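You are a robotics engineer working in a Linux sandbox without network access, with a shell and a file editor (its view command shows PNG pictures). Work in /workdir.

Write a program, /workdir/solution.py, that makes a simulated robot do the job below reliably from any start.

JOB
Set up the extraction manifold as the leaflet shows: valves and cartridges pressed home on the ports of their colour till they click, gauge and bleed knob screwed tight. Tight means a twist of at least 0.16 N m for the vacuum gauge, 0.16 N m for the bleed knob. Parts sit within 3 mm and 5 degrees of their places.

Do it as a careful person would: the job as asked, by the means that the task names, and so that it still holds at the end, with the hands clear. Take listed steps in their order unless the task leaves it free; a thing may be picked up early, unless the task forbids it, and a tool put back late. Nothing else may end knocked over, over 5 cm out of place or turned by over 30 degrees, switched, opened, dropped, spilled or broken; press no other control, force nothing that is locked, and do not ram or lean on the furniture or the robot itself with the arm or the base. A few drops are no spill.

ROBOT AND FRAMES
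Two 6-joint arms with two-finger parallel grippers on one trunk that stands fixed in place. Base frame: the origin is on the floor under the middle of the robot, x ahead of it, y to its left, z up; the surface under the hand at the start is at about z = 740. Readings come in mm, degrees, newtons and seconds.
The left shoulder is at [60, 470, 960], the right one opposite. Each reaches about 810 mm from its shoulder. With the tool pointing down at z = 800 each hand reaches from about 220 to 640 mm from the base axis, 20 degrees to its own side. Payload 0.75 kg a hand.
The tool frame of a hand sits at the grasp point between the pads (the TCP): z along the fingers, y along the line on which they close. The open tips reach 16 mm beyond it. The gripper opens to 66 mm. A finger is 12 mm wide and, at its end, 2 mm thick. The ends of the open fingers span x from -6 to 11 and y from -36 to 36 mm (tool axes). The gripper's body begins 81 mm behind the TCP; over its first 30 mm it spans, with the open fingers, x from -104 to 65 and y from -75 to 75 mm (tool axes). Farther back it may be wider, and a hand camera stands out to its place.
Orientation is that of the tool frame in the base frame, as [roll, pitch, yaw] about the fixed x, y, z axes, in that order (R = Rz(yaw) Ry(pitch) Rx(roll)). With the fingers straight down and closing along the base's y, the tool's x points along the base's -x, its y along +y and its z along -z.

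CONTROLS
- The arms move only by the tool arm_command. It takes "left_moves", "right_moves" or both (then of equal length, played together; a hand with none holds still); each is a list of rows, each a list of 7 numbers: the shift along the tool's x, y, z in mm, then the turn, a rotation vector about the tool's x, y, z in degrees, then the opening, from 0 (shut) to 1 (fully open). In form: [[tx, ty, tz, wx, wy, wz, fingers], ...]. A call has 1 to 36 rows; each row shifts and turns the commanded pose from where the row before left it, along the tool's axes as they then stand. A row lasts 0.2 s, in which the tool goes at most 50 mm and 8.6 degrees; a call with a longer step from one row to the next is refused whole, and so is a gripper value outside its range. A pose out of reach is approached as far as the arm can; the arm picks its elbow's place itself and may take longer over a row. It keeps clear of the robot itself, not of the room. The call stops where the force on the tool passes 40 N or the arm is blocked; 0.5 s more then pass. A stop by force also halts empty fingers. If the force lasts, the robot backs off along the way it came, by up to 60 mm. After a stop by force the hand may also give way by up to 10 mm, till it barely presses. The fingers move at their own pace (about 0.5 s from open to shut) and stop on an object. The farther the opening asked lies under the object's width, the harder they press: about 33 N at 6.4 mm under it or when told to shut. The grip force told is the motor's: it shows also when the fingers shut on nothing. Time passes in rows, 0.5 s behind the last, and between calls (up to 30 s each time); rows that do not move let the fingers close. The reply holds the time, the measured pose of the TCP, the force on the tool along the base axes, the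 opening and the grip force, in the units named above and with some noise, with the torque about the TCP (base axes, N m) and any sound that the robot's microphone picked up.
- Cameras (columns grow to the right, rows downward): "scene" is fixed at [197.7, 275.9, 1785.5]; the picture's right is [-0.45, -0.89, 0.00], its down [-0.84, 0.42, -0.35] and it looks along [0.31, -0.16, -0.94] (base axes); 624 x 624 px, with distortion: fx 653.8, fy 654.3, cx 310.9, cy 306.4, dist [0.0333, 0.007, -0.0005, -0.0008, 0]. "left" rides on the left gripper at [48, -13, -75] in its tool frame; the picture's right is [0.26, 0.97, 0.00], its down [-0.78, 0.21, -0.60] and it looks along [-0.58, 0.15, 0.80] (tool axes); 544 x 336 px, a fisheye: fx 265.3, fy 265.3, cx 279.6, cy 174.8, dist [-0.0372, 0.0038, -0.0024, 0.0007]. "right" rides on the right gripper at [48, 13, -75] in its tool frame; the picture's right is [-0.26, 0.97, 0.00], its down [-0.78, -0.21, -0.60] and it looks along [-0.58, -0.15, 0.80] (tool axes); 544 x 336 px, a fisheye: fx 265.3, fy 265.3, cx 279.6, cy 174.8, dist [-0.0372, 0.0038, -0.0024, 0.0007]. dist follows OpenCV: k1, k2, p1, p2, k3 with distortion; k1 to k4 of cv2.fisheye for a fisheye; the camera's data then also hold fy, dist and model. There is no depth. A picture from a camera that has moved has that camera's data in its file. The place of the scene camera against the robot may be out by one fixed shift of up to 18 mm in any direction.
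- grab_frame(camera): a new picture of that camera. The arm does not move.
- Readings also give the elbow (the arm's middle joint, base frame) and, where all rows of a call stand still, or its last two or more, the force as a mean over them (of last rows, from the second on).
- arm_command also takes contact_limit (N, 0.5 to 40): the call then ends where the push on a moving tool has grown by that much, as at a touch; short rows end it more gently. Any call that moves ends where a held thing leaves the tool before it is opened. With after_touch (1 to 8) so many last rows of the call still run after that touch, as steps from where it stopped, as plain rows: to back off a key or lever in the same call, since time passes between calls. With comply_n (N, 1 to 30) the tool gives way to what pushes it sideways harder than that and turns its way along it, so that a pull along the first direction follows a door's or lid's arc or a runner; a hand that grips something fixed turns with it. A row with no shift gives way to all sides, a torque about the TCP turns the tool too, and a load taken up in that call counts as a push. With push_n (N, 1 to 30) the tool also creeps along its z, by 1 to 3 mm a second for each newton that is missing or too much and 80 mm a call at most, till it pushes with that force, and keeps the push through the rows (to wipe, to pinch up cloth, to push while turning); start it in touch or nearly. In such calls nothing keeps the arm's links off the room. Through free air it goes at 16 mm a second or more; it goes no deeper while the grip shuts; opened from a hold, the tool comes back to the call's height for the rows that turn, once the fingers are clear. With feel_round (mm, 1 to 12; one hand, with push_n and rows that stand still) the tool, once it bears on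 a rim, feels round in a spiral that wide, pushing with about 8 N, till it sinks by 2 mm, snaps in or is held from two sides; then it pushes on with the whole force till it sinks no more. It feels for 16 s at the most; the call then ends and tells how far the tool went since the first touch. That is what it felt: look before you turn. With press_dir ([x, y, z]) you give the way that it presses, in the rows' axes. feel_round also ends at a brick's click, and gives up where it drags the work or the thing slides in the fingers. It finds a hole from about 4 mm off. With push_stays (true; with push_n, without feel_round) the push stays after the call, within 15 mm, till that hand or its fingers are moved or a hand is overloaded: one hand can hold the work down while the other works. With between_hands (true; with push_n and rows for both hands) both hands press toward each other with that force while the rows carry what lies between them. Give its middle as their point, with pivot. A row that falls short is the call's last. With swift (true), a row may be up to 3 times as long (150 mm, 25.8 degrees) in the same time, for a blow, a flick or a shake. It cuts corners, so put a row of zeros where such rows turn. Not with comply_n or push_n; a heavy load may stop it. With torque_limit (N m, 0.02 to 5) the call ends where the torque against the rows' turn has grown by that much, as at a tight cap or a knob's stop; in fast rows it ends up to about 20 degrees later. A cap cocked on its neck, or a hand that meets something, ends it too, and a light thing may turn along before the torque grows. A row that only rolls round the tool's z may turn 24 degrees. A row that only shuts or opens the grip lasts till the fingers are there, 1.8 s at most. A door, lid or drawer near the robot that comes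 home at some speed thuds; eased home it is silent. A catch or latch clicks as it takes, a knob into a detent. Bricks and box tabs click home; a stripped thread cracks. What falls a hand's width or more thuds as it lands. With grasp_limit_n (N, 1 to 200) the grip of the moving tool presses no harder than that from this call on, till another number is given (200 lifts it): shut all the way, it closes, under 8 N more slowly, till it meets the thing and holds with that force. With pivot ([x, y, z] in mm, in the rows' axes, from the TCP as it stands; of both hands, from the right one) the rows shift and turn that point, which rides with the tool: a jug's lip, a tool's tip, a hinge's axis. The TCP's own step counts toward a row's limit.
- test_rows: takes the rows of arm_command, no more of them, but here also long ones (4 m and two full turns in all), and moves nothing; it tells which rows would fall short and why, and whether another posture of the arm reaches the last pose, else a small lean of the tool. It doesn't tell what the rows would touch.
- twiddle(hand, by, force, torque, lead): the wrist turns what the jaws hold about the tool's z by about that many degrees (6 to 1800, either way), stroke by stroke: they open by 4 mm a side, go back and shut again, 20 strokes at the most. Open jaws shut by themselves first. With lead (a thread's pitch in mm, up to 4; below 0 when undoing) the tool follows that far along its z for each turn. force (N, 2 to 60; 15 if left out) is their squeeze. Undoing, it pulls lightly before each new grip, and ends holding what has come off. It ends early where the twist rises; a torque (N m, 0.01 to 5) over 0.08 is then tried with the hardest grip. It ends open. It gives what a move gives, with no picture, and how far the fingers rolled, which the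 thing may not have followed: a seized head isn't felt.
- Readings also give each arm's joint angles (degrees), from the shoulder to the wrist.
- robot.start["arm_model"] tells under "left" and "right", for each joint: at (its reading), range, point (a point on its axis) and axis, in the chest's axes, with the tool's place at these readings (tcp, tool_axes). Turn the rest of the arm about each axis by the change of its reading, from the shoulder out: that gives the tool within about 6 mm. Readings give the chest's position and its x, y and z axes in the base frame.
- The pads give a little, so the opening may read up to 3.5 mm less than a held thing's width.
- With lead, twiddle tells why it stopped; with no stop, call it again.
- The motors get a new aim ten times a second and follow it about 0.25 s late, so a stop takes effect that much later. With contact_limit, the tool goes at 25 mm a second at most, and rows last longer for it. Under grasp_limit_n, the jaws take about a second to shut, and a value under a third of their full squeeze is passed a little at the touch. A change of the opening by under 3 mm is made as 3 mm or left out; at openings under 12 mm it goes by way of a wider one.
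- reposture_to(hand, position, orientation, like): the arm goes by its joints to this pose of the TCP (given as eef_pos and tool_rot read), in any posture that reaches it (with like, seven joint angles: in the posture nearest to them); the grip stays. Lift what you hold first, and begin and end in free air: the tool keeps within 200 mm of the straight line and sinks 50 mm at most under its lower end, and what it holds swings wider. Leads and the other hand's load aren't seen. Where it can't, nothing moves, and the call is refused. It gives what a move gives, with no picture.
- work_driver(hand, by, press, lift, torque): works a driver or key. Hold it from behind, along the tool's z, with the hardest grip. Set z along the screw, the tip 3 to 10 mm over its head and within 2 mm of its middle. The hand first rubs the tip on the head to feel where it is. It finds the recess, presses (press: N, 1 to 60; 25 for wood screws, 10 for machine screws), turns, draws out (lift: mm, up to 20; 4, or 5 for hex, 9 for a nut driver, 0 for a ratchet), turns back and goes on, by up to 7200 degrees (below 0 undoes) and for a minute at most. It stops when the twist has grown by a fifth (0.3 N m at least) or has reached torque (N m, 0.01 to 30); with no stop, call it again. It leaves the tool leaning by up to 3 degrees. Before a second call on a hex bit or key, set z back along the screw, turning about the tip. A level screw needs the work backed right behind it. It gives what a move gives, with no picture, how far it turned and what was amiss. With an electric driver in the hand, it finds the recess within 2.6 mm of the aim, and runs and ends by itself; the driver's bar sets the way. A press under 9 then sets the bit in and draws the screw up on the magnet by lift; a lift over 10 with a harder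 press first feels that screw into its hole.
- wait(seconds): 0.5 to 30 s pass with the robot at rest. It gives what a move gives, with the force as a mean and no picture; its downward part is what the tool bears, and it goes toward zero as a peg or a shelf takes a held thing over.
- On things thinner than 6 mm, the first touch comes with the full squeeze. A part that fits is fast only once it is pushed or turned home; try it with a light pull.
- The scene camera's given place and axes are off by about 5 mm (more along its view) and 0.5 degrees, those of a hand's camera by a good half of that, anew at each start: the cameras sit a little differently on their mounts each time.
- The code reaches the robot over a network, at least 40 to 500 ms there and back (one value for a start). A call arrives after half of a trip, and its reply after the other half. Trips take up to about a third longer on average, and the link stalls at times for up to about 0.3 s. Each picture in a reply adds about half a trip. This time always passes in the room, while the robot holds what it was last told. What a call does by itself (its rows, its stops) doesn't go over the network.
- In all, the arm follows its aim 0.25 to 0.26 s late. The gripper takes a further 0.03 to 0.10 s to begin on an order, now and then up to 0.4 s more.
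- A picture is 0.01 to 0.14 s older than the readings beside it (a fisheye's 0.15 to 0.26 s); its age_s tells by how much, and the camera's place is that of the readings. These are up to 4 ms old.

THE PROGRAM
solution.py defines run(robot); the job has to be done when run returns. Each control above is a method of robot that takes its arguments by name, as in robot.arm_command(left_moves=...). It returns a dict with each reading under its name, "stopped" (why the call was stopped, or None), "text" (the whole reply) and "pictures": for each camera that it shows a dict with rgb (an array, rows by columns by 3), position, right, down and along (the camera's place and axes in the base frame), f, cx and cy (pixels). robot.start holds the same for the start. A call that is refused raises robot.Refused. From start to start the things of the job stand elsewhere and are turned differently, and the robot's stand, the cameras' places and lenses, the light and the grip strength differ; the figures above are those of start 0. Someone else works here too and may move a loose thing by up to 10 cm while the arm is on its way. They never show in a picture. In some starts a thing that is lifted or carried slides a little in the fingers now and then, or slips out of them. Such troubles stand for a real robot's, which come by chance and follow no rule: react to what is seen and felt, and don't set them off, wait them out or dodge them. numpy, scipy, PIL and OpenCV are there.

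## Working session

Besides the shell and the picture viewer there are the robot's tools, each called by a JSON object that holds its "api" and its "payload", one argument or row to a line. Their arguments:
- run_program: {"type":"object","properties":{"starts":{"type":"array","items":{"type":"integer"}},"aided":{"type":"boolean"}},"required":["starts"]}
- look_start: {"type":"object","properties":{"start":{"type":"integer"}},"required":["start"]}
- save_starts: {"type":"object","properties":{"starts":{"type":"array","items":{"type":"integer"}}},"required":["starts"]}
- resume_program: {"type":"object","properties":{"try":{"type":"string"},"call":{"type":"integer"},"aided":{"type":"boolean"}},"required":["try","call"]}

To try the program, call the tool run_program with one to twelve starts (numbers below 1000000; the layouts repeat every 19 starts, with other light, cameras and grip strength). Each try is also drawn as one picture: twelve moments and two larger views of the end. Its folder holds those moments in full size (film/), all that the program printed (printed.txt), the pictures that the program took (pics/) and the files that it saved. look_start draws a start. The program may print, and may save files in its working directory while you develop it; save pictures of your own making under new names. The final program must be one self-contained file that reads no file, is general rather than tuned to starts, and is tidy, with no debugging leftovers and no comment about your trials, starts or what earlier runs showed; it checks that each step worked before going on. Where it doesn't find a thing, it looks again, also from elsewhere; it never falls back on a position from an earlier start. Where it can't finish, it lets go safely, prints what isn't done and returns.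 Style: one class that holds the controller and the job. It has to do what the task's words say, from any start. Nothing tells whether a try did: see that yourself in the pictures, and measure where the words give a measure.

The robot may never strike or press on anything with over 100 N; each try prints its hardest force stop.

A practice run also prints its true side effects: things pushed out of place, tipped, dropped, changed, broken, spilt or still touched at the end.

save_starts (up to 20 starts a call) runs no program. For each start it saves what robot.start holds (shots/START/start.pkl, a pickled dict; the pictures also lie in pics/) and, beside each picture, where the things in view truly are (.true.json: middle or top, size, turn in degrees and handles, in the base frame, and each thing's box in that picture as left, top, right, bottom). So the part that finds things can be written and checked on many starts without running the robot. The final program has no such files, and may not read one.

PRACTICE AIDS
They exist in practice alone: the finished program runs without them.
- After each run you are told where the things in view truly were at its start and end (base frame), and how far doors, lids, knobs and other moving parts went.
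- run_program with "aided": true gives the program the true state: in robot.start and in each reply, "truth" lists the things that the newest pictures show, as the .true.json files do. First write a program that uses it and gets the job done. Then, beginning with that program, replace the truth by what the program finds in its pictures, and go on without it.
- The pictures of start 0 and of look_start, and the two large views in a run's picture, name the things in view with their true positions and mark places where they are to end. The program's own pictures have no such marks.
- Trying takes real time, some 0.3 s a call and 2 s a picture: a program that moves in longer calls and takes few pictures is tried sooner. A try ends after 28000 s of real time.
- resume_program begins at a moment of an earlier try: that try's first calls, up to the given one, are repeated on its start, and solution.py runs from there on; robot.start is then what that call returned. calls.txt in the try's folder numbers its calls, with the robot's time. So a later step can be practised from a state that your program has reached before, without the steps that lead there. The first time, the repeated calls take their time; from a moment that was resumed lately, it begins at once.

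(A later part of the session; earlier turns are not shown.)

{"api": "run_program", "payload": {
  "starts": [300,301,302,303,304,305,306,307,308,309,310,311]
}}

```text
start 300: the program ran to its end; ended at 2135 s after 923 calls; force stops 0; side effects: none; picture: runs/050_start300/film.png
truly, at the start (base frame, mm): vial rack middle [408.0, 285.0, 781.0], turned -93.0 degrees; amber vial middle [607.0, 411.0, 782.0], turned -92.0 degrees; amber vial middle [606.0, 365.0, 782.0], turned -92.0 degrees; amber vial middle [605.0, 319.0, 782.0], turned -92.0 degrees; amber vial middle [603.0, 273.0, 782.0], turned -92.0 degrees; manifold lid middle [742.0, 355.0, 760.0], turned -69.0 degrees; flow valve middle [354.0, -171.0, 764.0], turned -109.0 degrees; flow valve middle [384.0, -84.0, 764.0], turned -109.0 degrees; flow valve middle [340.0, -215.0, 764.0], turned -109.0 degrees; flow valve middle [369.0, -128.0, 764.0], turned -109.0 degrees; extraction cartridge middle [416.0, -144.0, 786.0], turned -109.0 degrees; extraction cartridge middle [387.0, -231.0, 786.0], turned -109.0 degrees; extraction cartridge middle [431.0, -100.0, 786.0], turned -109.0 degrees; extraction cartridge middle [402.0, -187.0, 786.0], turned -109.0 degrees; vacuum gauge middle [581.0, -171.0, 757.0], turned -121.0 degrees; bleed knob middle [507.0, -266.0, 750.0], turned -74.0 degrees
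truly, at the end (base frame, mm): vial rack middle [537.0, 71.0, 792.0], turned -90.0 degrees; manifold lid middle [535.0, 69.0, 858.0], turned -90.0 degrees; flow valve middle [535.0, 144.0, 863.0], turned -36.0 degrees; flow valve middle [535.0, 104.0, 863.0], turned -68.0 degrees; flow valve middle [535.0, 34.0, 862.0], turned -134.0 degrees; flow valve middle [535.0, -6.0, 862.0], turned -77.0 degrees; extraction cartridge middle [535.0, 144.0, 907.0], turned -29.0 degrees; extraction cartridge middle [535.0, 104.0, 907.0], turned -138.0 degrees; extraction cartridge middle [536.0, 34.0, 907.0], turned -83.0 degrees; extraction cartridge middle [535.0, -6.0, 906.0], turned -75.0 degrees; vacuum gauge middle [567.0, -74.0, 807.0], turned -105.0 degrees; bleed knob middle [501.0, -74.0, 800.0], turned -55.0 degrees
Done: finding the parts.
Done: rack into the tank.
Done: vial 1 into the rack.
Done: vial 2 into the rack.
Done: vial 3 into the rack.
Done: vial 4 into the rack.
Done: knob screwed tight.
Done: gauge screwed tight.
Done: lid onto the tank.
Done: yellow valve pressed home.
Done: red valve pressed home.
Done: green valve pressed home.
Done: blue valve pressed home.
Done: yellow cartridge pressed home.
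Done: red cartridge pressed home.
Done: green cartridge pressed home.
Done: blue cartridge pressed home.
The manifold is set up.

start 301: the program ran to its end; ended at 2037 s after 928 calls; force stops 0; side effects: none; picture: runs/050_start301/film.png
truly, at the start (base frame, mm): vial rack middle [405.0, 221.0, 781.0], turned -105.0 degrees; amber vial middle [573.0, 462.0, 782.0], turned -98.0 degrees; amber vial middle [567.0, 416.0, 782.0], turned -98.0 degrees; amber vial middle [561.0, 371.0, 782.0], turned -98.0 degrees; amber vial middle [555.0, 325.0, 782.0], turned -98.0 degrees; manifold lid middle [724.0, 373.0, 760.0], turned -90.0 degrees; flow valve middle [383.0, -235.0, 764.0], turned -121.0 degrees; flow valve middle [430.0, -156.0, 764.0], turned -121.0 degrees; flow valve middle [360.0, -274.0, 764.0], turned -121.0 degrees; flow valve middle [407.0, -195.0, 764.0], turned -121.0 degrees; extraction cartridge middle [450.0, -221.0, 786.0], turned -121.0 degrees; extraction cartridge middle [403.0, -300.0, 786.0], turned -121.0 degrees; extraction cartridge middle [473.0, -181.0, 786.0], turned -121.0 degrees; extraction cartridge middle [426.0, -260.0, 786.0], turned -121.0 degrees; vacuum gauge middle [592.0, -219.0, 757.0], turned -123.0 degrees; bleed knob middle [678.0, -296.0, 750.0], turned -93.0 degrees
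truly, at the end (base frame, mm): vial rack middle [536.0, 68.0, 792.0], turned -91.0 degrees; manifold lid middle [535.0, 69.0, 858.0], turned -90.0 degrees; flow valve middle [535.0, 144.0, 862.0], turned -28.0 degrees; flow valve middle [535.0, 104.0, 863.0], turned -67.0 degrees; flow valve middle [535.0, 34.0, 862.0], turned -76.0 degrees; flow valve middle [534.0, -6.0, 862.0], turned -81.0 degrees; extraction cartridge middle [535.0, 144.0, 907.0], turned -55.0 degrees; extraction cartridge middle [535.0, 104.0, 907.0], turned -107.0 degrees; extraction cartridge middle [535.0, 34.0, 907.0], turned -85.0 degrees; extraction cartridge middle [534.0, -6.0, 906.0], turned -76.0 degrees; vacuum gauge middle [565.0, -75.0, 807.0], turned -118.0 degrees; bleed knob middle [499.0, -74.0, 800.0], turned -82.0 degrees
Done: finding the parts.
Done: rack into the tank.
Done: vial 1 into the rack.
Done: vial 2 into the rack.
Done: vial 3 into the rack.
Done: vial 4 into the rack.
Done: knob screwed tight.
Done: gauge screwed tight.
Done: lid onto the tank.
Done: yellow valve pressed home.
Done: red valve pressed home.
Done: green valve pressed home.
Done: blue valve pressed home.
Done: yellow cartridge pressed home.
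Done: red cartridge pressed home.
Done: green cartridge pressed home.
Done: blue cartridge pressed home.
The manifold is set up.

start 302: the program ran to its end; ended at 2310 s after 904 calls; force stops 1, the hardest at 40 N; side effects: none; picture: runs/050_start302/film.png
truly, at the start (base frame, mm): vial rack middle [453.0, 356.0, 781.0], turned -113.0 degrees; amber vial middle [602.0, 379.0, 782.0], turned -97.0 degrees; amber vial middle [597.0, 334.0, 782.0], turned -97.0 degrees; amber vial middle [592.0, 288.0, 782.0], turned -97.0 degrees; amber vial middle [586.0, 242.0, 782.0], turned -97.0 degrees; manifold lid middle [743.0, 361.0, 760.0], turned -78.0 degrees; flow valve middle [370.0, -237.0, 764.0], turned -103.0 degrees; flow valve middle [391.0, -147.0, 764.0], turned -103.0 degrees; flow valve middle [360.0, -282.0, 764.0], turned -103.0 degrees; flow valve middle [380.0, -192.0, 764.0], turned -103.0 degrees; extraction cartridge middle [429.0, -204.0, 786.0], turned -103.0 degrees; extraction cartridge middle [408.0, -293.0, 786.0], turned -103.0 degrees; extraction cartridge middle [439.0, -159.0, 786.0], turned -103.0 degrees; extraction cartridge middle [419.0, -248.0, 786.0], turned -103.0 degrees; vacuum gauge middle [574.0, -220.0, 757.0], turned -67.0 degrees; bleed knob middle [719.0, -284.0, 750.0], turned -118.0 degrees
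truly, at the end (base frame, mm): vial rack middle [537.0, 71.0, 792.0], turned -90.0 degrees; amber vial middle [537.0, 106.0, 792.0], turned -111.0 degrees; amber vial middle [538.0, 146.0, 792.0], turned -157.0 degrees; manifold lid middle [537.0, 71.0, 858.0], turned -90.0 degrees; flow valve middle [537.0, 146.0, 862.0], turned -74.0 degrees; flow valve middle [537.0, 106.0, 863.0], turned -70.0 degrees; flow valve middle [537.0, 36.0, 862.0], turned -48.0 degrees; flow valve middle [537.0, -4.0, 862.0], turned -69.0 degrees; extraction cartridge middle [537.0, 146.0, 907.0], turned -61.0 degrees; extraction cartridge middle [537.0, 106.0, 907.0], turned -117.0 degrees; extraction cartridge middle [537.0, 36.0, 907.0], turned -67.0 degrees; extraction cartridge middle [537.0, -4.0, 906.0], turned -118.0 degrees; bleed knob middle [502.0, -73.0, 800.0], turned -123.0 degrees
Done: finding the parts.
Done: rack into the tank.
Done: vial 1 into the rack.
Done: vial 2 into the rack.
Done: vial 3 into the rack.
Done: vial 4 into the rack.
Done: knob screwed tight.
Done: gauge screwed tight.
Done: lid onto the tank.
Done: yellow valve pressed home.
Done: red valve pressed home.
Done: green valve pressed home.
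Done: blue valve pressed home.
Done: yellow cartridge pressed home.
Done: red cartridge pressed home.
Done: green cartridge pressed home.
Done: blue cartridge pressed home.
The manifold is set up.

start 303: the program ran to its end; ended at 2776 s after 1107 calls; force stops 0; side effects: none; picture: runs/050_start303/film.png
truly, at the start (base frame, mm): vial rack middle [371.0, 279.0, 781.0], turned -102.0 degrees; amber vial middle [561.0, 411.0, 782.0], turned -124.0 degrees; amber vial middle [535.0, 373.0, 782.0], turned -124.0 degrees; amber vial middle [510.0, 335.0, 782.0], turned -124.0 degrees; amber vial middle [484.0, 297.0, 782.0], turned -124.0 degrees; manifold lid middle [786.0, 339.0, 760.0], turned -90.0 degrees; flow valve middle [420.0, -269.0, 764.0], turned -78.0 degrees; flow valve middle [401.0, -179.0, 764.0], turned -78.0 degrees; flow valve middle [430.0, -314.0, 764.0], turned -78.0 degrees; flow valve middle [411.0, -224.0, 764.0], turned -78.0 degrees; extraction cartridge middle [460.0, -213.0, 786.0], turned -78.0 degrees; extraction cartridge middle [479.0, -303.0, 786.0], turned -78.0 degrees; extraction cartridge middle [450.0, -168.0, 786.0], turned -78.0 degrees; extraction cartridge middle [469.0, -258.0, 786.0], turned -78.0 degrees; vacuum gauge middle [554.0, -267.0, 757.0], turned -75.0 degrees; bleed knob middle [627.0, -283.0, 750.0], turned -93.0 degrees
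truly, at the end (base frame, mm): vial rack middle [535.0, 68.0, 792.0], turned -90.0 degrees; amber vial middle [535.0, -7.0, 792.0], turned -175.0 degrees; amber vial middle [535.0, 33.0, 792.0], turned -179.0 degrees; manifold lid middle [534.0, 69.0, 858.0], turned -91.0 degrees; flow valve middle [536.0, 144.0, 862.0], turned -2.0 degrees; flow valve middle [535.0, 104.0, 862.0], turned -77.0 degrees; flow valve middle [534.0, 34.0, 862.0], turned -83.0 degrees; flow valve middle [533.0, -6.0, 862.0], turned -37.0 degrees; extraction cartridge middle [536.0, 144.0, 907.0], turned -34.0 degrees; extraction cartridge middle [535.0, 104.0, 907.0], turned -61.0 degrees; extraction cartridge middle [534.0, 34.0, 906.0], turned -42.0 degrees; extraction cartridge middle [533.0, -6.0, 906.0], turned -32.0 degrees; vacuum gauge middle [565.0, -75.0, 807.0], turned 35.0 degrees; bleed knob middle [499.0, -74.0, 800.0], turned -153.0 degrees
Done: finding the parts.
Done: rack into the tank.
Done: vial 1 into the rack.
Done: vial 2 into the rack.
Done: vial 3 into the rack.
Done: vial 4 into the rack.
Trouble: the knob slipped out of the fingers.
Done: knob screwed tight.
Trouble: the gauge is not where it was.
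Done: gauge screwed tight.
Trouble: the lid slipped out of the fingers.
Done: lid onto the tank.
Done: yellow valve pressed home.
Done: red valve pressed home.
Done: green valve pressed home.
Done: blue valve pressed home.
Done: yellow cartridge pressed home.
Done: red cartridge pressed home.
Done: green cartridge pressed home.
Done: blue cartridge pressed home.
The manifold is set up.

start 304: the program ran to its end; ended at 2179 s after 896 calls; force stops 0; side effects: none; picture: runs/050_start304/film.png
truly, at the start (base frame, mm): vial rack middle [391.0, 324.0, 781.0], turned -103.0 degrees; amber vial middle [555.0, 358.0, 782.0], turned -115.0 degrees; amber vial middle [536.0, 316.0, 782.0], turned -115.0 degrees; amber vial middle [517.0, 275.0, 782.0], turned -115.0 degrees; amber vial middle [497.0, 233.0, 782.0], turned -115.0 degrees; manifold lid middle [739.0, 364.0, 760.0], turned -97.0 degrees; flow valve middle [463.0, -269.0, 764.0], turned -110.0 degrees; flow valve middle [495.0, -183.0, 764.0], turned -110.0 degrees; flow valve middle [447.0, -312.0, 764.0], turned -110.0 degrees; flow valve middle [479.0, -226.0, 764.0], turned -110.0 degrees; extraction cartridge middle [526.0, -243.0, 786.0], turned -110.0 degrees; extraction cartridge middle [494.0, -329.0, 787.0], turned -110.0 degrees; extraction cartridge middle [542.0, -200.0, 786.0], turned -110.0 degrees; extraction cartridge middle [510.0, -286.0, 787.0], turned -110.0 degrees; vacuum gauge middle [613.0, -227.0, 757.0], turned -79.0 degrees; bleed knob middle [661.0, -311.0, 750.0], turned -106.0 degrees
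truly, at the end (base frame, mm): vial rack middle [535.0, 68.0, 792.0], turned -90.0 degrees; manifold lid middle [535.0, 69.0, 858.0], turned -90.0 degrees; flow valve middle [536.0, 144.0, 862.0], turned -35.0 degrees; flow valve middle [536.0, 104.0, 863.0], turned -34.0 degrees; flow valve middle [535.0, 34.0, 862.0], turned -55.0 degrees; flow valve middle [535.0, -6.0, 863.0], turned -64.0 degrees; extraction cartridge middle [536.0, 144.0, 907.0], turned -56.0 degrees; extraction cartridge middle [536.0, 104.0, 907.0], turned -31.0 degrees; extraction cartridge middle [535.0, 34.0, 906.0], turned -71.0 degrees; extraction cartridge middle [535.0, -6.0, 908.0], turned -60.0 degrees; vacuum gauge middle [567.0, -74.0, 807.0], turned -104.0 degrees; bleed knob middle [501.0, -75.0, 800.0], turned -110.0 degrees
Done: finding the parts.
Done: rack into the tank.
Done: vial 1 into the rack.
Done: vial 2 into the rack.
Done: vial 3 into the rack.
Done: vial 4 into the rack.
Done: knob screwed tight.
Done: gauge screwed tight.
Done: lid onto the tank.
Done: yellow valve pressed home.
Done: red valve pressed home.
Done: green valve pressed home.
Done: blue valve pressed home.
Done: yellow cartridge pressed home.
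Done: red cartridge pressed home.
Done: green cartridge pressed home.
Done: blue cartridge pressed home.
The manifold is set up.

start 305: the program ran to its end; ended at 2362 s after 944 calls; force stops 0; side effects: none; picture: runs/050_start305/film.png
truly, at the start (base frame, mm): vial rack middle [465.0, 325.0, 781.0], turned -85.0 degrees; amber vial middle [579.0, 420.0, 782.0], turned -78.0 degrees; amber vial middle [589.0, 375.0, 782.0], turned -78.0 degrees; amber vial middle [599.0, 330.0, 782.0], turned -78.0 degrees; amber vial middle [609.0, 285.0, 782.0], turned -78.0 degrees; manifold lid middle [705.0, 329.0, 760.0], turned -88.0 degrees; flow valve middle [428.0, -243.0, 764.0], turned -103.0 degrees; flow valve middle [449.0, -153.0, 764.0], turned -103.0 degrees; flow valve middle [418.0, -288.0, 764.0], turned -103.0 degrees; flow valve middle [438.0, -198.0, 764.0], turned -103.0 degrees; extraction cartridge middle [487.0, -209.0, 786.0], turned -103.0 degrees; extraction cartridge middle [466.0, -299.0, 786.0], turned -103.0 degrees; extraction cartridge middle [497.0, -164.0, 786.0], turned -103.0 degrees; extraction cartridge middle [477.0, -254.0, 786.0], turned -103.0 degrees; vacuum gauge middle [642.0, -139.0, 757.0], turned -61.0 degrees; bleed knob middle [658.0, -334.0, 750.0], turned -119.0 degrees
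truly, at the end (base frame, mm): vial rack middle [535.0, 68.0, 792.0], turned -91.0 degrees; manifold lid middle [533.0, 70.0, 858.0], turned -91.0 degrees; flow valve middle [534.0, 145.0, 862.0], turned -97.0 degrees; flow valve middle [534.0, 105.0, 862.0], turned -37.0 degrees; flow valve middle [532.0, 35.0, 862.0], turned -107.0 degrees; flow valve middle [532.0, -5.0, 863.0], turned -53.0 degrees; extraction cartridge middle [534.0, 145.0, 907.0], turned -60.0 degrees; extraction cartridge middle [534.0, 105.0, 907.0], turned -111.0 degrees; extraction cartridge middle [532.0, 35.0, 906.0], turned -67.0 degrees; extraction cartridge middle [532.0, -4.0, 907.0], turned -56.0 degrees; vacuum gauge middle [563.0, -75.0, 807.0], turned -51.0 degrees; bleed knob middle [497.0, -74.0, 800.0], turned -100.0 degrees
Done: finding the parts.
Done: rack into the tank.
Done: vial 1 into the rack.
Done: vial 2 into the rack.
Done: vial 3 into the rack.
Done: vial 4 into the rack.
Done: knob screwed tight.
Done: gauge screwed tight.
Done: lid onto the tank.
Done: yellow valve pressed home.
Done: red valve pressed home.
Done: green valve pressed home.
Done: blue valve pressed home.
Done: yellow cartridge pressed home.
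Done: red cartridge pressed home.
Done: green cartridge pressed home.
Done: blue cartridge pressed home.
The manifold is set up.

start 306: the program ran to its end; ended at 2284 s after 972 calls; force stops 0; side effects: none; picture: runs/050_start306/film.png
truly, at the start (base frame, mm): vial rack middle [387.0, 349.0, 781.0], turned -70.0 degrees; amber vial middle [500.0, 450.0, 782.0], turned -73.0 degrees; amber vial middle [513.0, 406.0, 782.0], turned -73.0 degrees; amber vial middle [527.0, 362.0, 782.0], turned -73.0 degrees; amber vial middle [540.0, 318.0, 782.0], turned -73.0 degrees; manifold lid middle [757.0, 340.0, 760.0], turned -67.0 degrees; flow valve middle [413.0, -241.0, 764.0], turned -75.0 degrees; flow valve middle [390.0, -152.0, 764.0], turned -75.0 degrees; flow valve middle [425.0, -286.0, 764.0], turned -75.0 degrees; flow valve middle [402.0, -197.0, 764.0], turned -75.0 degrees; extraction cartridge middle [450.0, -184.0, 786.0], turned -75.0 degrees; extraction cartridge middle [473.0, -273.0, 786.0], turned -75.0 degrees; extraction cartridge middle [438.0, -140.0, 786.0], turned -75.0 degrees; extraction cartridge middle [462.0, -229.0, 786.0], turned -75.0 degrees; vacuum gauge middle [575.0, -217.0, 757.0], turned -96.0 degrees; bleed knob middle [655.0, -328.0, 750.0], turned -54.0 degrees
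truly, at the end (base frame, mm): vial rack middle [536.0, 71.0, 792.0], turned -90.0 degrees; manifold lid middle [536.0, 69.0, 858.0], turned -90.0 degrees; flow valve middle [535.0, 144.0, 862.0], turned -66.0 degrees; flow valve middle [536.0, 104.0, 863.0], turned -54.0 degrees; flow valve middle [536.0, 34.0, 862.0], turned -89.0 degrees; flow valve middle [536.0, -6.0, 862.0], turned -39.0 degrees; extraction cartridge middle [535.0, 144.0, 907.0], turned -58.0 degrees; extraction cartridge middle [536.0, 104.0, 907.0], turned -56.0 degrees; extraction cartridge middle [536.0, 34.0, 907.0], turned -46.0 degrees; extraction cartridge middle [536.0, -6.0, 906.0], turned -90.0 degrees; vacuum gauge middle [568.0, -74.0, 807.0], turned -119.0 degrees; bleed knob middle [502.0, -74.0, 800.0], turned 6.0 degrees
Done: finding the parts.
Trouble: the rack slipped out of the fingers.
Done: rack into the tank.
Done: vial 1 into the rack.
Done: vial 2 into the rack.
Done: vial 3 into the rack.
Done: vial 4 into the rack.
Trouble: the knob is not where it was.
Done: knob screwed tight.
Done: gauge screwed tight.
Done: lid onto the tank.
Done: yellow valve pressed home.
Done: red valve pressed home.
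Done: green valve pressed home.
Done: blue valve pressed home.
Done: yellow cartridge pressed home.
Done: red cartridge pressed home.
Done: green cartridge pressed home.
Done: blue cartridge pressed home.
The manifold is set up.

start 307: the program ran to its end; ended at 2143 s after 905 calls; force stops 0; side effects: none; picture: runs/050_start307/film.png
truly, at the start (base frame, mm): vial rack middle [410.0, 281.0, 781.0], turned -86.0 degrees; amber vial middle [528.0, 375.0, 782.0], turned -83.0 degrees; amber vial middle [534.0, 330.0, 782.0], turned -83.0 degrees; amber vial middle [539.0, 284.0, 782.0], turned -83.0 degrees; amber vial middle [545.0, 238.0, 782.0], turned -83.0 degrees; manifold lid middle [766.0, 358.0, 760.0], turned -106.0 degrees; flow valve middle [434.0, -304.0, 765.0], turned -64.0 degrees; flow valve middle [394.0, -221.0, 764.0], turned -64.0 degrees; flow valve middle [453.0, -345.0, 765.0], turned -64.0 degrees; flow valve middle [414.0, -262.0, 764.0], turned -64.0 degrees; extraction cartridge middle [459.0, -241.0, 786.0], turned -64.0 degrees; extraction cartridge middle [499.0, -324.0, 787.0], turned -64.0 degrees; extraction cartridge middle [439.0, -199.0, 786.0], turned -64.0 degrees; extraction cartridge middle [479.0, -282.0, 786.0], turned -64.0 degrees; vacuum gauge middle [604.0, -184.0, 757.0], turned -118.0 degrees; bleed knob middle [586.0, -291.0, 750.0], turned -71.0 degrees
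truly, at the end (base frame, mm): vial rack middle [537.0, 70.0, 792.0], turned -89.0 degrees; amber vial middle [538.0, -5.0, 792.0], turned -177.0 degrees; manifold lid middle [536.0, 70.0, 858.0], turned -89.0 degrees; flow valve middle [534.0, 145.0, 862.0], turned 2.0 degrees; flow valve middle [535.0, 105.0, 863.0], turned -5.0 degrees; flow valve middle [536.0, 35.0, 863.0], turned -63.0 degrees; flow valve middle [537.0, -5.0, 862.0], turned -12.0 degrees; extraction cartridge middle [534.0, 145.0, 907.0], turned 66.0 degrees; extraction cartridge middle [535.0, 105.0, 907.0], turned -65.0 degrees; extraction cartridge middle [536.0, 35.0, 907.0], turned -29.0 degrees; extraction cartridge middle [536.0, -4.0, 907.0], turned -14.0 degrees; vacuum gauge middle [568.0, -74.0, 807.0], turned -103.0 degrees; bleed knob middle [502.0, -74.0, 800.0], turned -30.0 degrees
Done: finding the parts.
Done: rack into the tank.
Done: vial 1 into the rack.
Done: vial 2 into the rack.
Done: vial 3 into the rack.
Done: vial 4 into the rack.
Done: knob screwed tight.
Done: gauge screwed tight.
Done: lid onto the tank.
Done: yellow valve pressed home.
Done: red valve pressed home.
Done: green valve pressed home.
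Done: blue valve pressed home.
Done: yellow cartridge pressed home.
Done: red cartridge pressed home.
Done: green cartridge pressed home.
Done: blue cartridge pressed home.
The manifold is set up.

start 308: the program ran to its end; ended at 2018 s after 912 calls; force stops 0; side effects: none; picture: runs/050_start308/film.png
truly, at the start (base frame, mm): vial rack middle [415.0, 297.0, 781.0], turned -126.0 degrees; amber vial middle [572.0, 456.0, 782.0], turned -90.0 degrees; amber vial middle [572.0, 410.0, 782.0], turned -90.0 degrees; amber vial middle [571.0, 364.0, 782.0], turned -90.0 degrees; amber vial middle [571.0, 318.0, 782.0], turned -90.0 degrees; manifold lid middle [708.0, 345.0, 760.0], turned -95.0 degrees; flow valve middle [448.0, -264.0, 764.0], turned -115.0 degrees; flow valve middle [487.0, -181.0, 764.0], turned -115.0 degrees; flow valve middle [429.0, -306.0, 764.0], turned -115.0 degrees; flow valve middle [467.0, -223.0, 764.0], turned -115.0 degrees; extraction cartridge middle [513.0, -244.0, 786.0], turned -115.0 degrees; extraction cartridge middle [474.0, -327.0, 787.0], turned -115.0 degrees; extraction cartridge middle [532.0, -202.0, 786.0], turned -115.0 degrees; extraction cartridge middle [493.0, -285.0, 787.0], turned -115.0 degrees; vacuum gauge middle [664.0, -215.0, 757.0], turned -114.0 degrees; bleed knob middle [626.0, -304.0, 750.0], turned -65.0 degrees
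truly, at the end (base frame, mm): vial rack middle [537.0, 68.0, 792.0], turned -90.0 degrees; manifold lid middle [536.0, 69.0, 858.0], turned -90.0 degrees; flow valve middle [536.0, 144.0, 862.0], turned -64.0 degrees; flow valve middle [536.0, 104.0, 863.0], turned -61.0 degrees; flow valve middle [536.0, 34.0, 863.0], turned -65.0 degrees; flow valve middle [537.0, -6.0, 862.0], turned -68.0 degrees; extraction cartridge middle [536.0, 144.0, 907.0], turned -25.0 degrees; extraction cartridge middle [536.0, 104.0, 907.0], turned -31.0 degrees; extraction cartridge middle [536.0, 34.0, 907.0], turned -75.0 degrees; extraction cartridge middle [536.0, -6.0, 907.0], turned -120.0 degrees; vacuum gauge middle [568.0, -74.0, 807.0], turned -95.0 degrees; bleed knob middle [502.0, -74.0, 800.0], turned -34.0 degrees
Done: finding the parts.
Done: rack into the tank.
Done: vial 1 into the rack.
Done: vial 2 into the rack.
Done: vial 3 into the rack.
Done: vial 4 into the rack.
Done: knob screwed tight.
Done: gauge screwed tight.
Done: lid onto the tank.
Done: yellow valve pressed home.
Done: red valve pressed home.
Done: green valve pressed home.
Done: blue valve pressed home.
Done: yellow cartridge pressed home.
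Done: red cartridge pressed home.
Done: green cartridge pressed home.
Done: blue cartridge pressed home.
The manifold is set up.

start 309: the program ran to its end; ended at 2193 s after 975 calls; force stops 0; side effects: none; picture: runs/050_start309/film.png
truly, at the start (base frame, mm): vial rack middle [376.0, 242.0, 781.0], turned -112.0 degrees; amber vial middle [520.0, 405.0, 782.0], turned -58.0 degrees; amber vial middle [545.0, 366.0, 782.0], turned -58.0 degrees; amber vial middle [570.0, 327.0, 782.0], turned -58.0 degrees; amber vial middle [594.0, 288.0, 782.0], turned -58.0 degrees; manifold lid middle [756.0, 358.0, 760.0], turned -109.0 degrees; flow valve middle [393.0, -266.0, 764.0], turned -76.0 degrees; flow valve middle [370.0, -176.0, 764.0], turned -76.0 degrees; flow valve middle [404.0, -310.0, 764.0], turned -76.0 degrees; flow valve middle [381.0, -221.0, 764.0], turned -76.0 degrees; extraction cartridge middle [430.0, -209.0, 786.0], turned -76.0 degrees; extraction cartridge middle [452.0, -298.0, 786.0], turned -76.0 degrees; extraction cartridge middle [419.0, -164.0, 786.0], turned -76.0 degrees; extraction cartridge middle [441.0, -254.0, 786.0], turned -76.0 degrees; vacuum gauge middle [531.0, -184.0, 757.0], turned -109.0 degrees; bleed knob middle [583.0, -301.0, 750.0], turned -120.0 degrees
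truly, at the end (base frame, mm): vial rack middle [537.0, 68.0, 792.0], turned -90.0 degrees; amber vial middle [537.0, -8.0, 792.0], turned -108.0 degrees; amber vial middle [538.0, 33.0, 792.0], turned -108.0 degrees; amber vial middle [537.0, 102.0, 792.0], turned -77.0 degrees; amber vial middle [537.0, 142.0, 792.0], turned -122.0 degrees; manifold lid middle [536.0, 70.0, 858.0], turned -90.0 degrees; flow valve middle [535.0, 145.0, 862.0], turned -7.0 degrees; flow valve middle [535.0, 105.0, 862.0], turned -114.0 degrees; flow valve middle [536.0, 35.0, 862.0], turned -26.0 degrees; flow valve middle [536.0, -5.0, 862.0], turned -35.0 degrees; extraction cartridge middle [535.0, 145.0, 907.0], turned -40.0 degrees; extraction cartridge middle [535.0, 105.0, 907.0], turned -59.0 degrees; extraction cartridge middle [536.0, 35.0, 907.0], turned -39.0 degrees; extraction cartridge middle [536.0, -5.0, 906.0], turned -91.0 degrees; bleed knob middle [501.0, -74.0, 800.0], turned -113.0 degrees
Done: finding the parts.
Done: rack into the tank.
Done: vial 1 into the rack.
Done: vial 2 into the rack.
Done: vial 3 into the rack.
Done: vial 4 into the rack.
Done: knob screwed tight.
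Done: gauge screwed tight.
Done: lid onto the tank.
Done: yellow valve pressed home.
Done: red valve pressed home.
Done: green valve pressed home.
Done: blue valve pressed home.
Done: yellow cartridge pressed home.
Done: red cartridge pressed home.
Done: green cartridge pressed home.
Done: blue cartridge pressed home.
The manifold is set up.

start 310: the program ran to its end; ended at 2061 s after 919 calls; force stops 0; side effects: none; picture: runs/050_start310/film.png
truly, at the start (base frame, mm): vial rack middle [453.0, 358.0, 781.0], turned -55.0 degrees; amber vial middle [592.0, 389.0, 782.0], turned -89.0 degrees; amber vial middle [592.0, 343.0, 782.0], turned -89.0 degrees; amber vial middle [593.0, 297.0, 782.0], turned -89.0 degrees; amber vial middle [593.0, 251.0, 782.0], turned -89.0 degrees; manifold lid middle [706.0, 375.0, 760.0], turned -102.0 degrees; flow valve middle [499.0, -269.0, 764.0], turned -94.0 degrees; flow valve middle [507.0, -178.0, 764.0], turned -94.0 degrees; flow valve middle [496.0, -315.0, 764.0], turned -94.0 degrees; flow valve middle [503.0, -223.0, 764.0], turned -94.0 degrees; extraction cartridge middle [553.0, -227.0, 786.0], turned -94.0 degrees; extraction cartridge middle [546.0, -319.0, 786.0], turned -94.0 degrees; extraction cartridge middle [557.0, -181.0, 786.0], turned -94.0 degrees; extraction cartridge middle [549.0, -273.0, 786.0], turned -94.0 degrees; vacuum gauge middle [629.0, -179.0, 757.0], turned -66.0 degrees; bleed knob middle [642.0, -269.0, 750.0], turned -66.0 degrees
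truly, at the end (base frame, mm): vial rack middle [535.0, 68.0, 792.0], turned -89.0 degrees; manifold lid middle [536.0, 69.0, 858.0], turned -90.0 degrees; flow valve middle [536.0, 144.0, 863.0], turned -49.0 degrees; flow valve middle [536.0, 104.0, 862.0], turned -88.0 degrees; flow valve middle [536.0, 34.0, 862.0], turned -44.0 degrees; flow valve middle [536.0, -6.0, 862.0], turned -46.0 degrees; extraction cartridge middle [535.0, 144.0, 907.0], turned -24.0 degrees; extraction cartridge middle [536.0, 104.0, 907.0], turned -69.0 degrees; extraction cartridge middle [536.0, 34.0, 907.0], turned -55.0 degrees; extraction cartridge middle [536.0, -6.0, 907.0], turned -44.0 degrees; vacuum gauge middle [568.0, -74.0, 807.0], turned -105.0 degrees; bleed knob middle [502.0, -74.0, 800.0], turned -78.0 degrees
Done: finding the parts.
Done: rack into the tank.
Done: vial 1 into the rack.
Done: vial 2 into the rack.
Done: vial 3 into the rack.
Done: vial 4 into the rack.
Done: knob screwed tight.
Done: gauge screwed tight.
Done: lid onto the tank.
Done: yellow valve pressed home.
Done: red valve pressed home.
Done: green valve pressed home.
Done: blue valve pressed home.
Done: yellow cartridge pressed home.
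Done: red cartridge pressed home.
Done: green cartridge pressed home.
Done: blue cartridge pressed home.
The manifold is set up.

start 311: the program ran to its end; ended at 2315 s after 912 calls; force stops 0; side effects: none; picture: runs/050_start311/film.png
truly, at the start (base frame, mm): vial rack middle [470.0, 310.0, 781.0], turned -63.0 degrees; amber vial middle [596.0, 415.0, 782.0], turned -91.0 degrees; amber vial middle [594.0, 369.0, 782.0], turned -91.0 degrees; amber vial middle [593.0, 323.0, 782.0], turned -91.0 degrees; amber vial middle [592.0, 277.0, 782.0], turned -91.0 degrees; manifold lid middle [706.0, 376.0, 760.0], turned -79.0 degrees; flow valve middle [389.0, -248.0, 764.0], turned -113.0 degrees; flow valve middle [425.0, -163.0, 764.0], turned -113.0 degrees; flow valve middle [372.0, -291.0, 764.0], turned -113.0 degrees; flow valve middle [407.0, -206.0, 764.0], turned -113.0 degrees; extraction cartridge middle [453.0, -225.0, 786.0], turned -113.0 degrees; extraction cartridge middle [418.0, -310.0, 786.0], turned -113.0 degrees; extraction cartridge middle [471.0, -183.0, 786.0], turned -113.0 degrees; extraction cartridge middle [435.0, -268.0, 786.0], turned -113.0 degrees; vacuum gauge middle [546.0, -196.0, 757.0], turned -120.0 degrees; bleed knob middle [619.0, -340.0, 750.0], turned -119.0 degrees
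truly, at the end (base frame, mm): vial rack middle [535.0, 70.0, 792.0], turned -91.0 degrees; manifold lid middle [535.0, 70.0, 858.0], turned -91.0 degrees; flow valve middle [536.0, 145.0, 862.0], turned -37.0 degrees; flow valve middle [535.0, 105.0, 863.0], turned -41.0 degrees; flow valve middle [535.0, 35.0, 862.0], turned -132.0 degrees; flow valve middle [534.0, -5.0, 862.0], turned -76.0 degrees; extraction cartridge middle [536.0, 145.0, 907.0], turned -58.0 degrees; extraction cartridge middle [535.0, 105.0, 907.0], turned -37.0 degrees; extraction cartridge middle [535.0, 35.0, 907.0], turned -78.0 degrees; extraction cartridge middle [534.0, -6.0, 907.0], turned -68.0 degrees; vacuum gauge middle [564.0, -75.0, 807.0], turned -142.0 degrees; bleed knob middle [498.0, -74.0, 800.0], turned -91.0 degrees
Done: finding the parts.
Done: rack into the tank.
Done: vial 1 into the rack.
Done: vial 2 into the rack.
Done: vial 3 into the rack.
Done: vial 4 into the rack.
Done: knob screwed tight.
Done: gauge screwed tight.
Done: lid onto the tank.
Done: yellow valve pressed home.
Done: red valve pressed home.
Done: green valve pressed home.
Done: blue valve pressed home.
Done: yellow cartridge pressed home.
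Done: red cartridge pressed home.
Done: green cartridge pressed home.
Done: blue cartridge pressed home.
The manifold is set up.
```

```bash
cd /workdir; ls runs/050_start302 runs/050_start302/film; grep -n "limit" runs/050_start302/calls.txt | cut -c1-300; tail -3 runs/050_start302/calls.txt | cut -c1-200; cat > t112.py <<'E'
# sheet: the last right-hand picture of each run of a batch
import sys,glob,cv2,numpy as np
ims=[]
for d in sorted(glob.glob(f'runs/{sys.argv[1]}_start*')):
    f=sorted(glob.glob(d+'/film/*'))[-1]; F=cv2.imread(d+'/film.png'); im=F[600:1000,120:520]
    im=cv2.resize(cv2.imread(f),None,fx=1,fy=1); ims.append((d,f,im.shape))
print(ims[:2])
E
python3 t112.py 050
```

```text
runs/050_start302:
calls.txt
film
film.png
pics
printed.txt
solution.py

runs/050_start302/film:
00_0s.png
01_69s.png
02_133s.png
03_224s.png
04_356s.png
05_549s.png
06_782s.png
07_1027s.png
08_1264s.png
09_1558s.png
10_1921s.png
11_2310s.png
902 2247.8 s wait
903 2278.6 s wait
904 2309.5 s wait
[('runs/050_start300', 'runs/050_start300/film/11_2135s.png', (400, 640, 3)), ('runs/050_start301', 'runs/050_start301/film/11_2037s.png', (400, 640, 3))]
```

View /workdir/runs/050_start302/film.png

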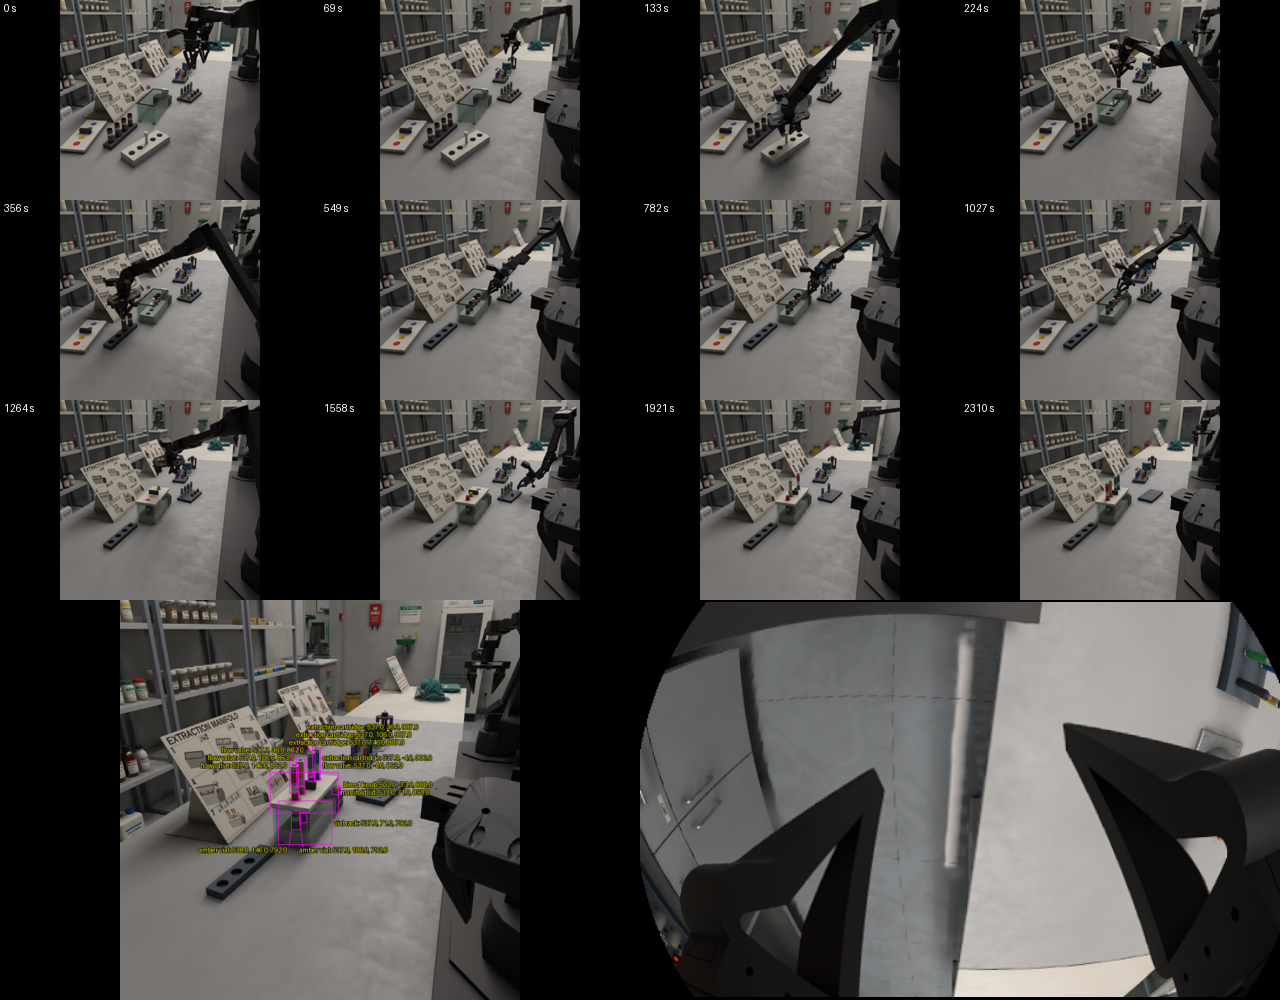

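```bash
cd /workdir && ls runs/050_start302/pics | tail -8; ls runs/050_start302/pics | wc -l; cat > t112.py <<'E'
# sheet: a late right-hand picture of each run of a batch (the first look at the last socket), beside the end view
import sys,glob,cv2,numpy as np
ims=[]
for d in sorted(glob.glob(f'runs/{sys.argv[1]}_start*')):
    P=sorted(glob.glob(d+'/pics/*right*.png')+glob.glob(d+'/pics/*right*.jpg'),key=lambda f:int(f.split('/')[-1].split('_')[0]))
    im=cv2.imread(P[-int(sys.argv[2])]); im=(255*(im/255.)**.75).astype(np.uint8)[:, 60:500]; im=np.ascontiguousarray(im); cv2.putText(im,d[-3:],(4,18),0,.6,(0,255,255),2); ims.append(im)
ims+=[0*ims[0]]*(-len(ims)%3)
cv2.imwrite('v/a.png',np.vstack([np.hstack(ims[i:i+3]) for i in range(0,len(ims),3)]))
E
python3 t112.py 050 1
```

```text
939_right.json
939_right.png
941_right.json
941_right.png
950_right.json
950_right.png
958_right.json
958_right.png
538
```

View /workdir/v/a.png

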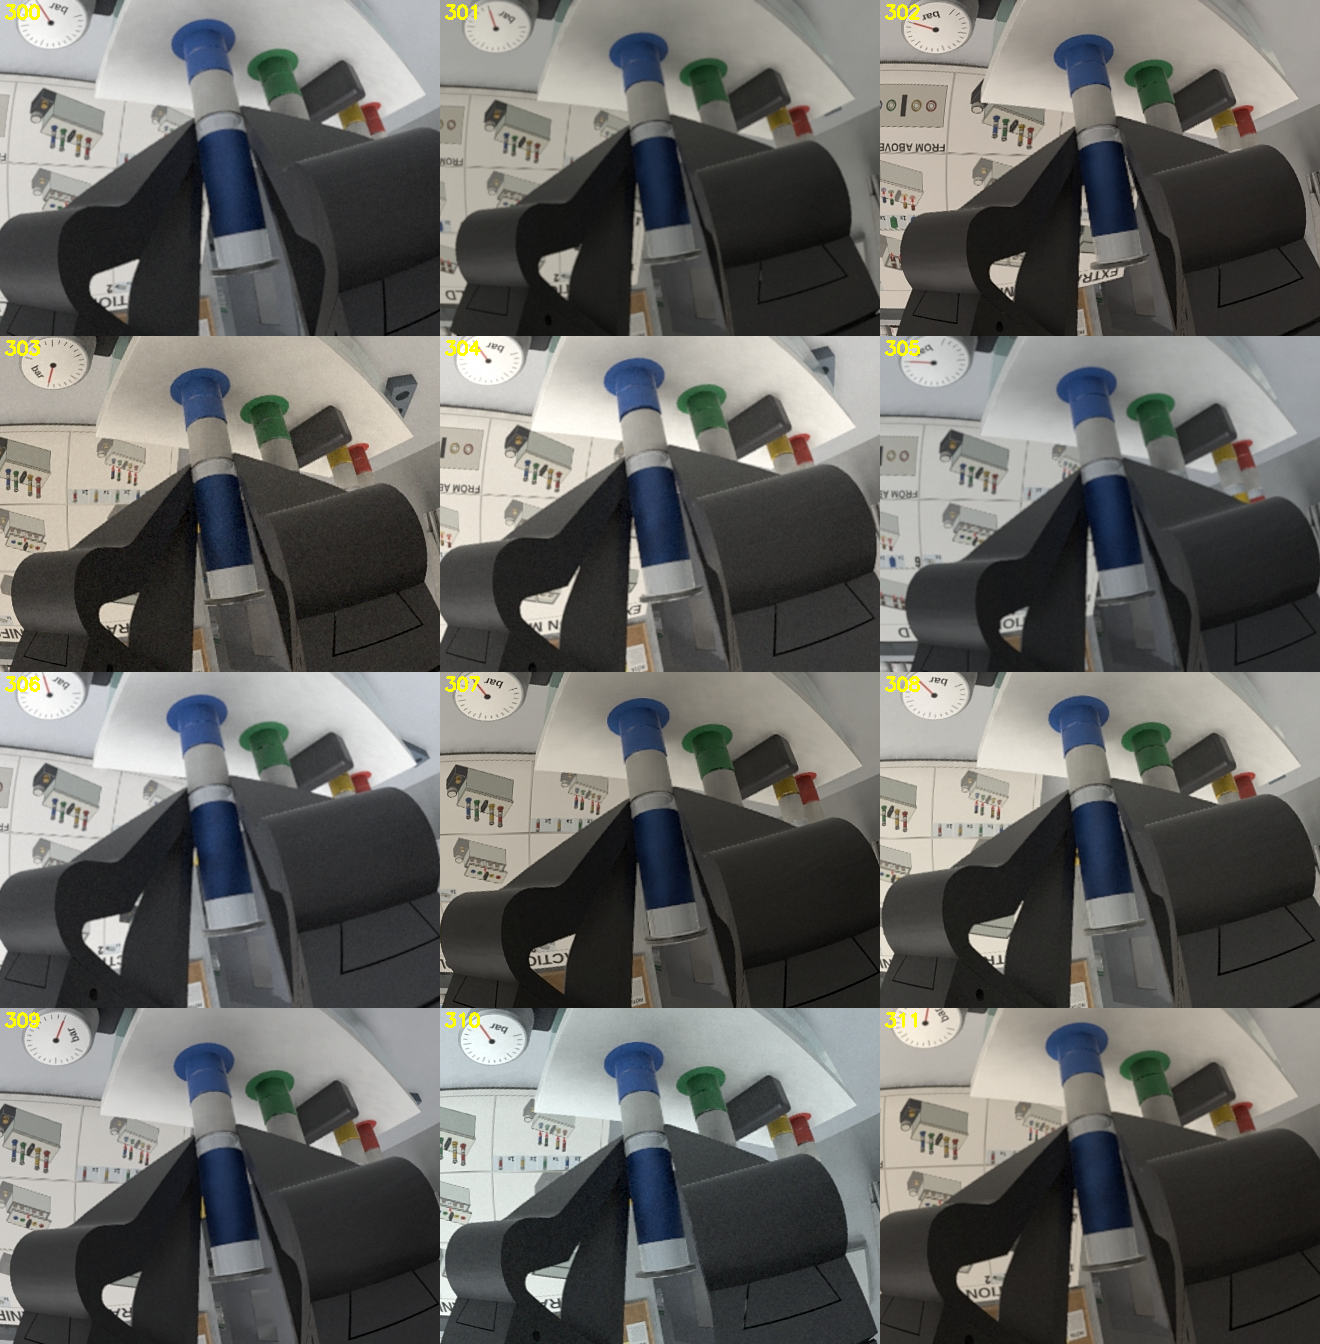

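```bash
cd /workdir && cmp solution.py final_1.py && echo same && python3 lint.py; wc solution.py; grep -n -i -E "open\(|pickle|truth|DEV|start [0-9]|trial|earlier|TODO|debug" solution.py | head -30; ls | head -100
```

```text
same
unused []
once ['point', 'tcp', 'axis', 'down', 'along', 'position', 'model', 'fy', 'cx', 'cy', 'tone', 'vial', ' valve', 'chest position', 'chest axes', 'scene camera', 'xyz', 'stopped', 'rack into the tank', 'lid onto the tank', 'finding the parts', ' if steps else ']
long 0
 1871 11931 96266 solution.py
B_cartridge.pkl
B_gauge.pkl
B_knob.pkl
B_lid.pkl
B_rack.pkl
B_valve.pkl
B_vial.pkl
G.pkl
ba.py
bak1
bb.py
build.py
bx.py
d_dev.py
dv.py
e1.py
e2.py
e3.py
e4.py
e5.py
e6.py
e7.py
ed.py
final_1.py
fits.pkl
gcases.pkl
lag.pkl
lib.py
lib_048.py
lib_049.py
lib_old.py
lib_prev.py
lint.py
m_dev.py
mounts.pkl
old
p_cam.py
p_core.py
p_fit.py
p_geom.py
p_hand.py
p_job.py
p_move.py
p_run.py
p_things.py
pics
pr.py
rs.py
runs
shots
show.py
sm.py
sm2.py
solution.py
start0
t1.py
t10.py
t100.py
t101.py
t102.py
t103.py
t104.py
t105.py
t106.py
t107.py
t108.py
t109.py
t11.py
t110.py
t111.py
t112.py
t12.py
t13.py
t14.py
t15.py
t16.py
t17.py
t18.py
t19.py
t2.py
t20.py
t21.py
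t22.py
t23.py
t24.py
t25.py
t26.py
t27.py
t28.py
t3.py
t30.py
t31.py
t32.py
t33.py
t34.py
t35.py
t36.py
t37.py
t4.py
t40.py
```

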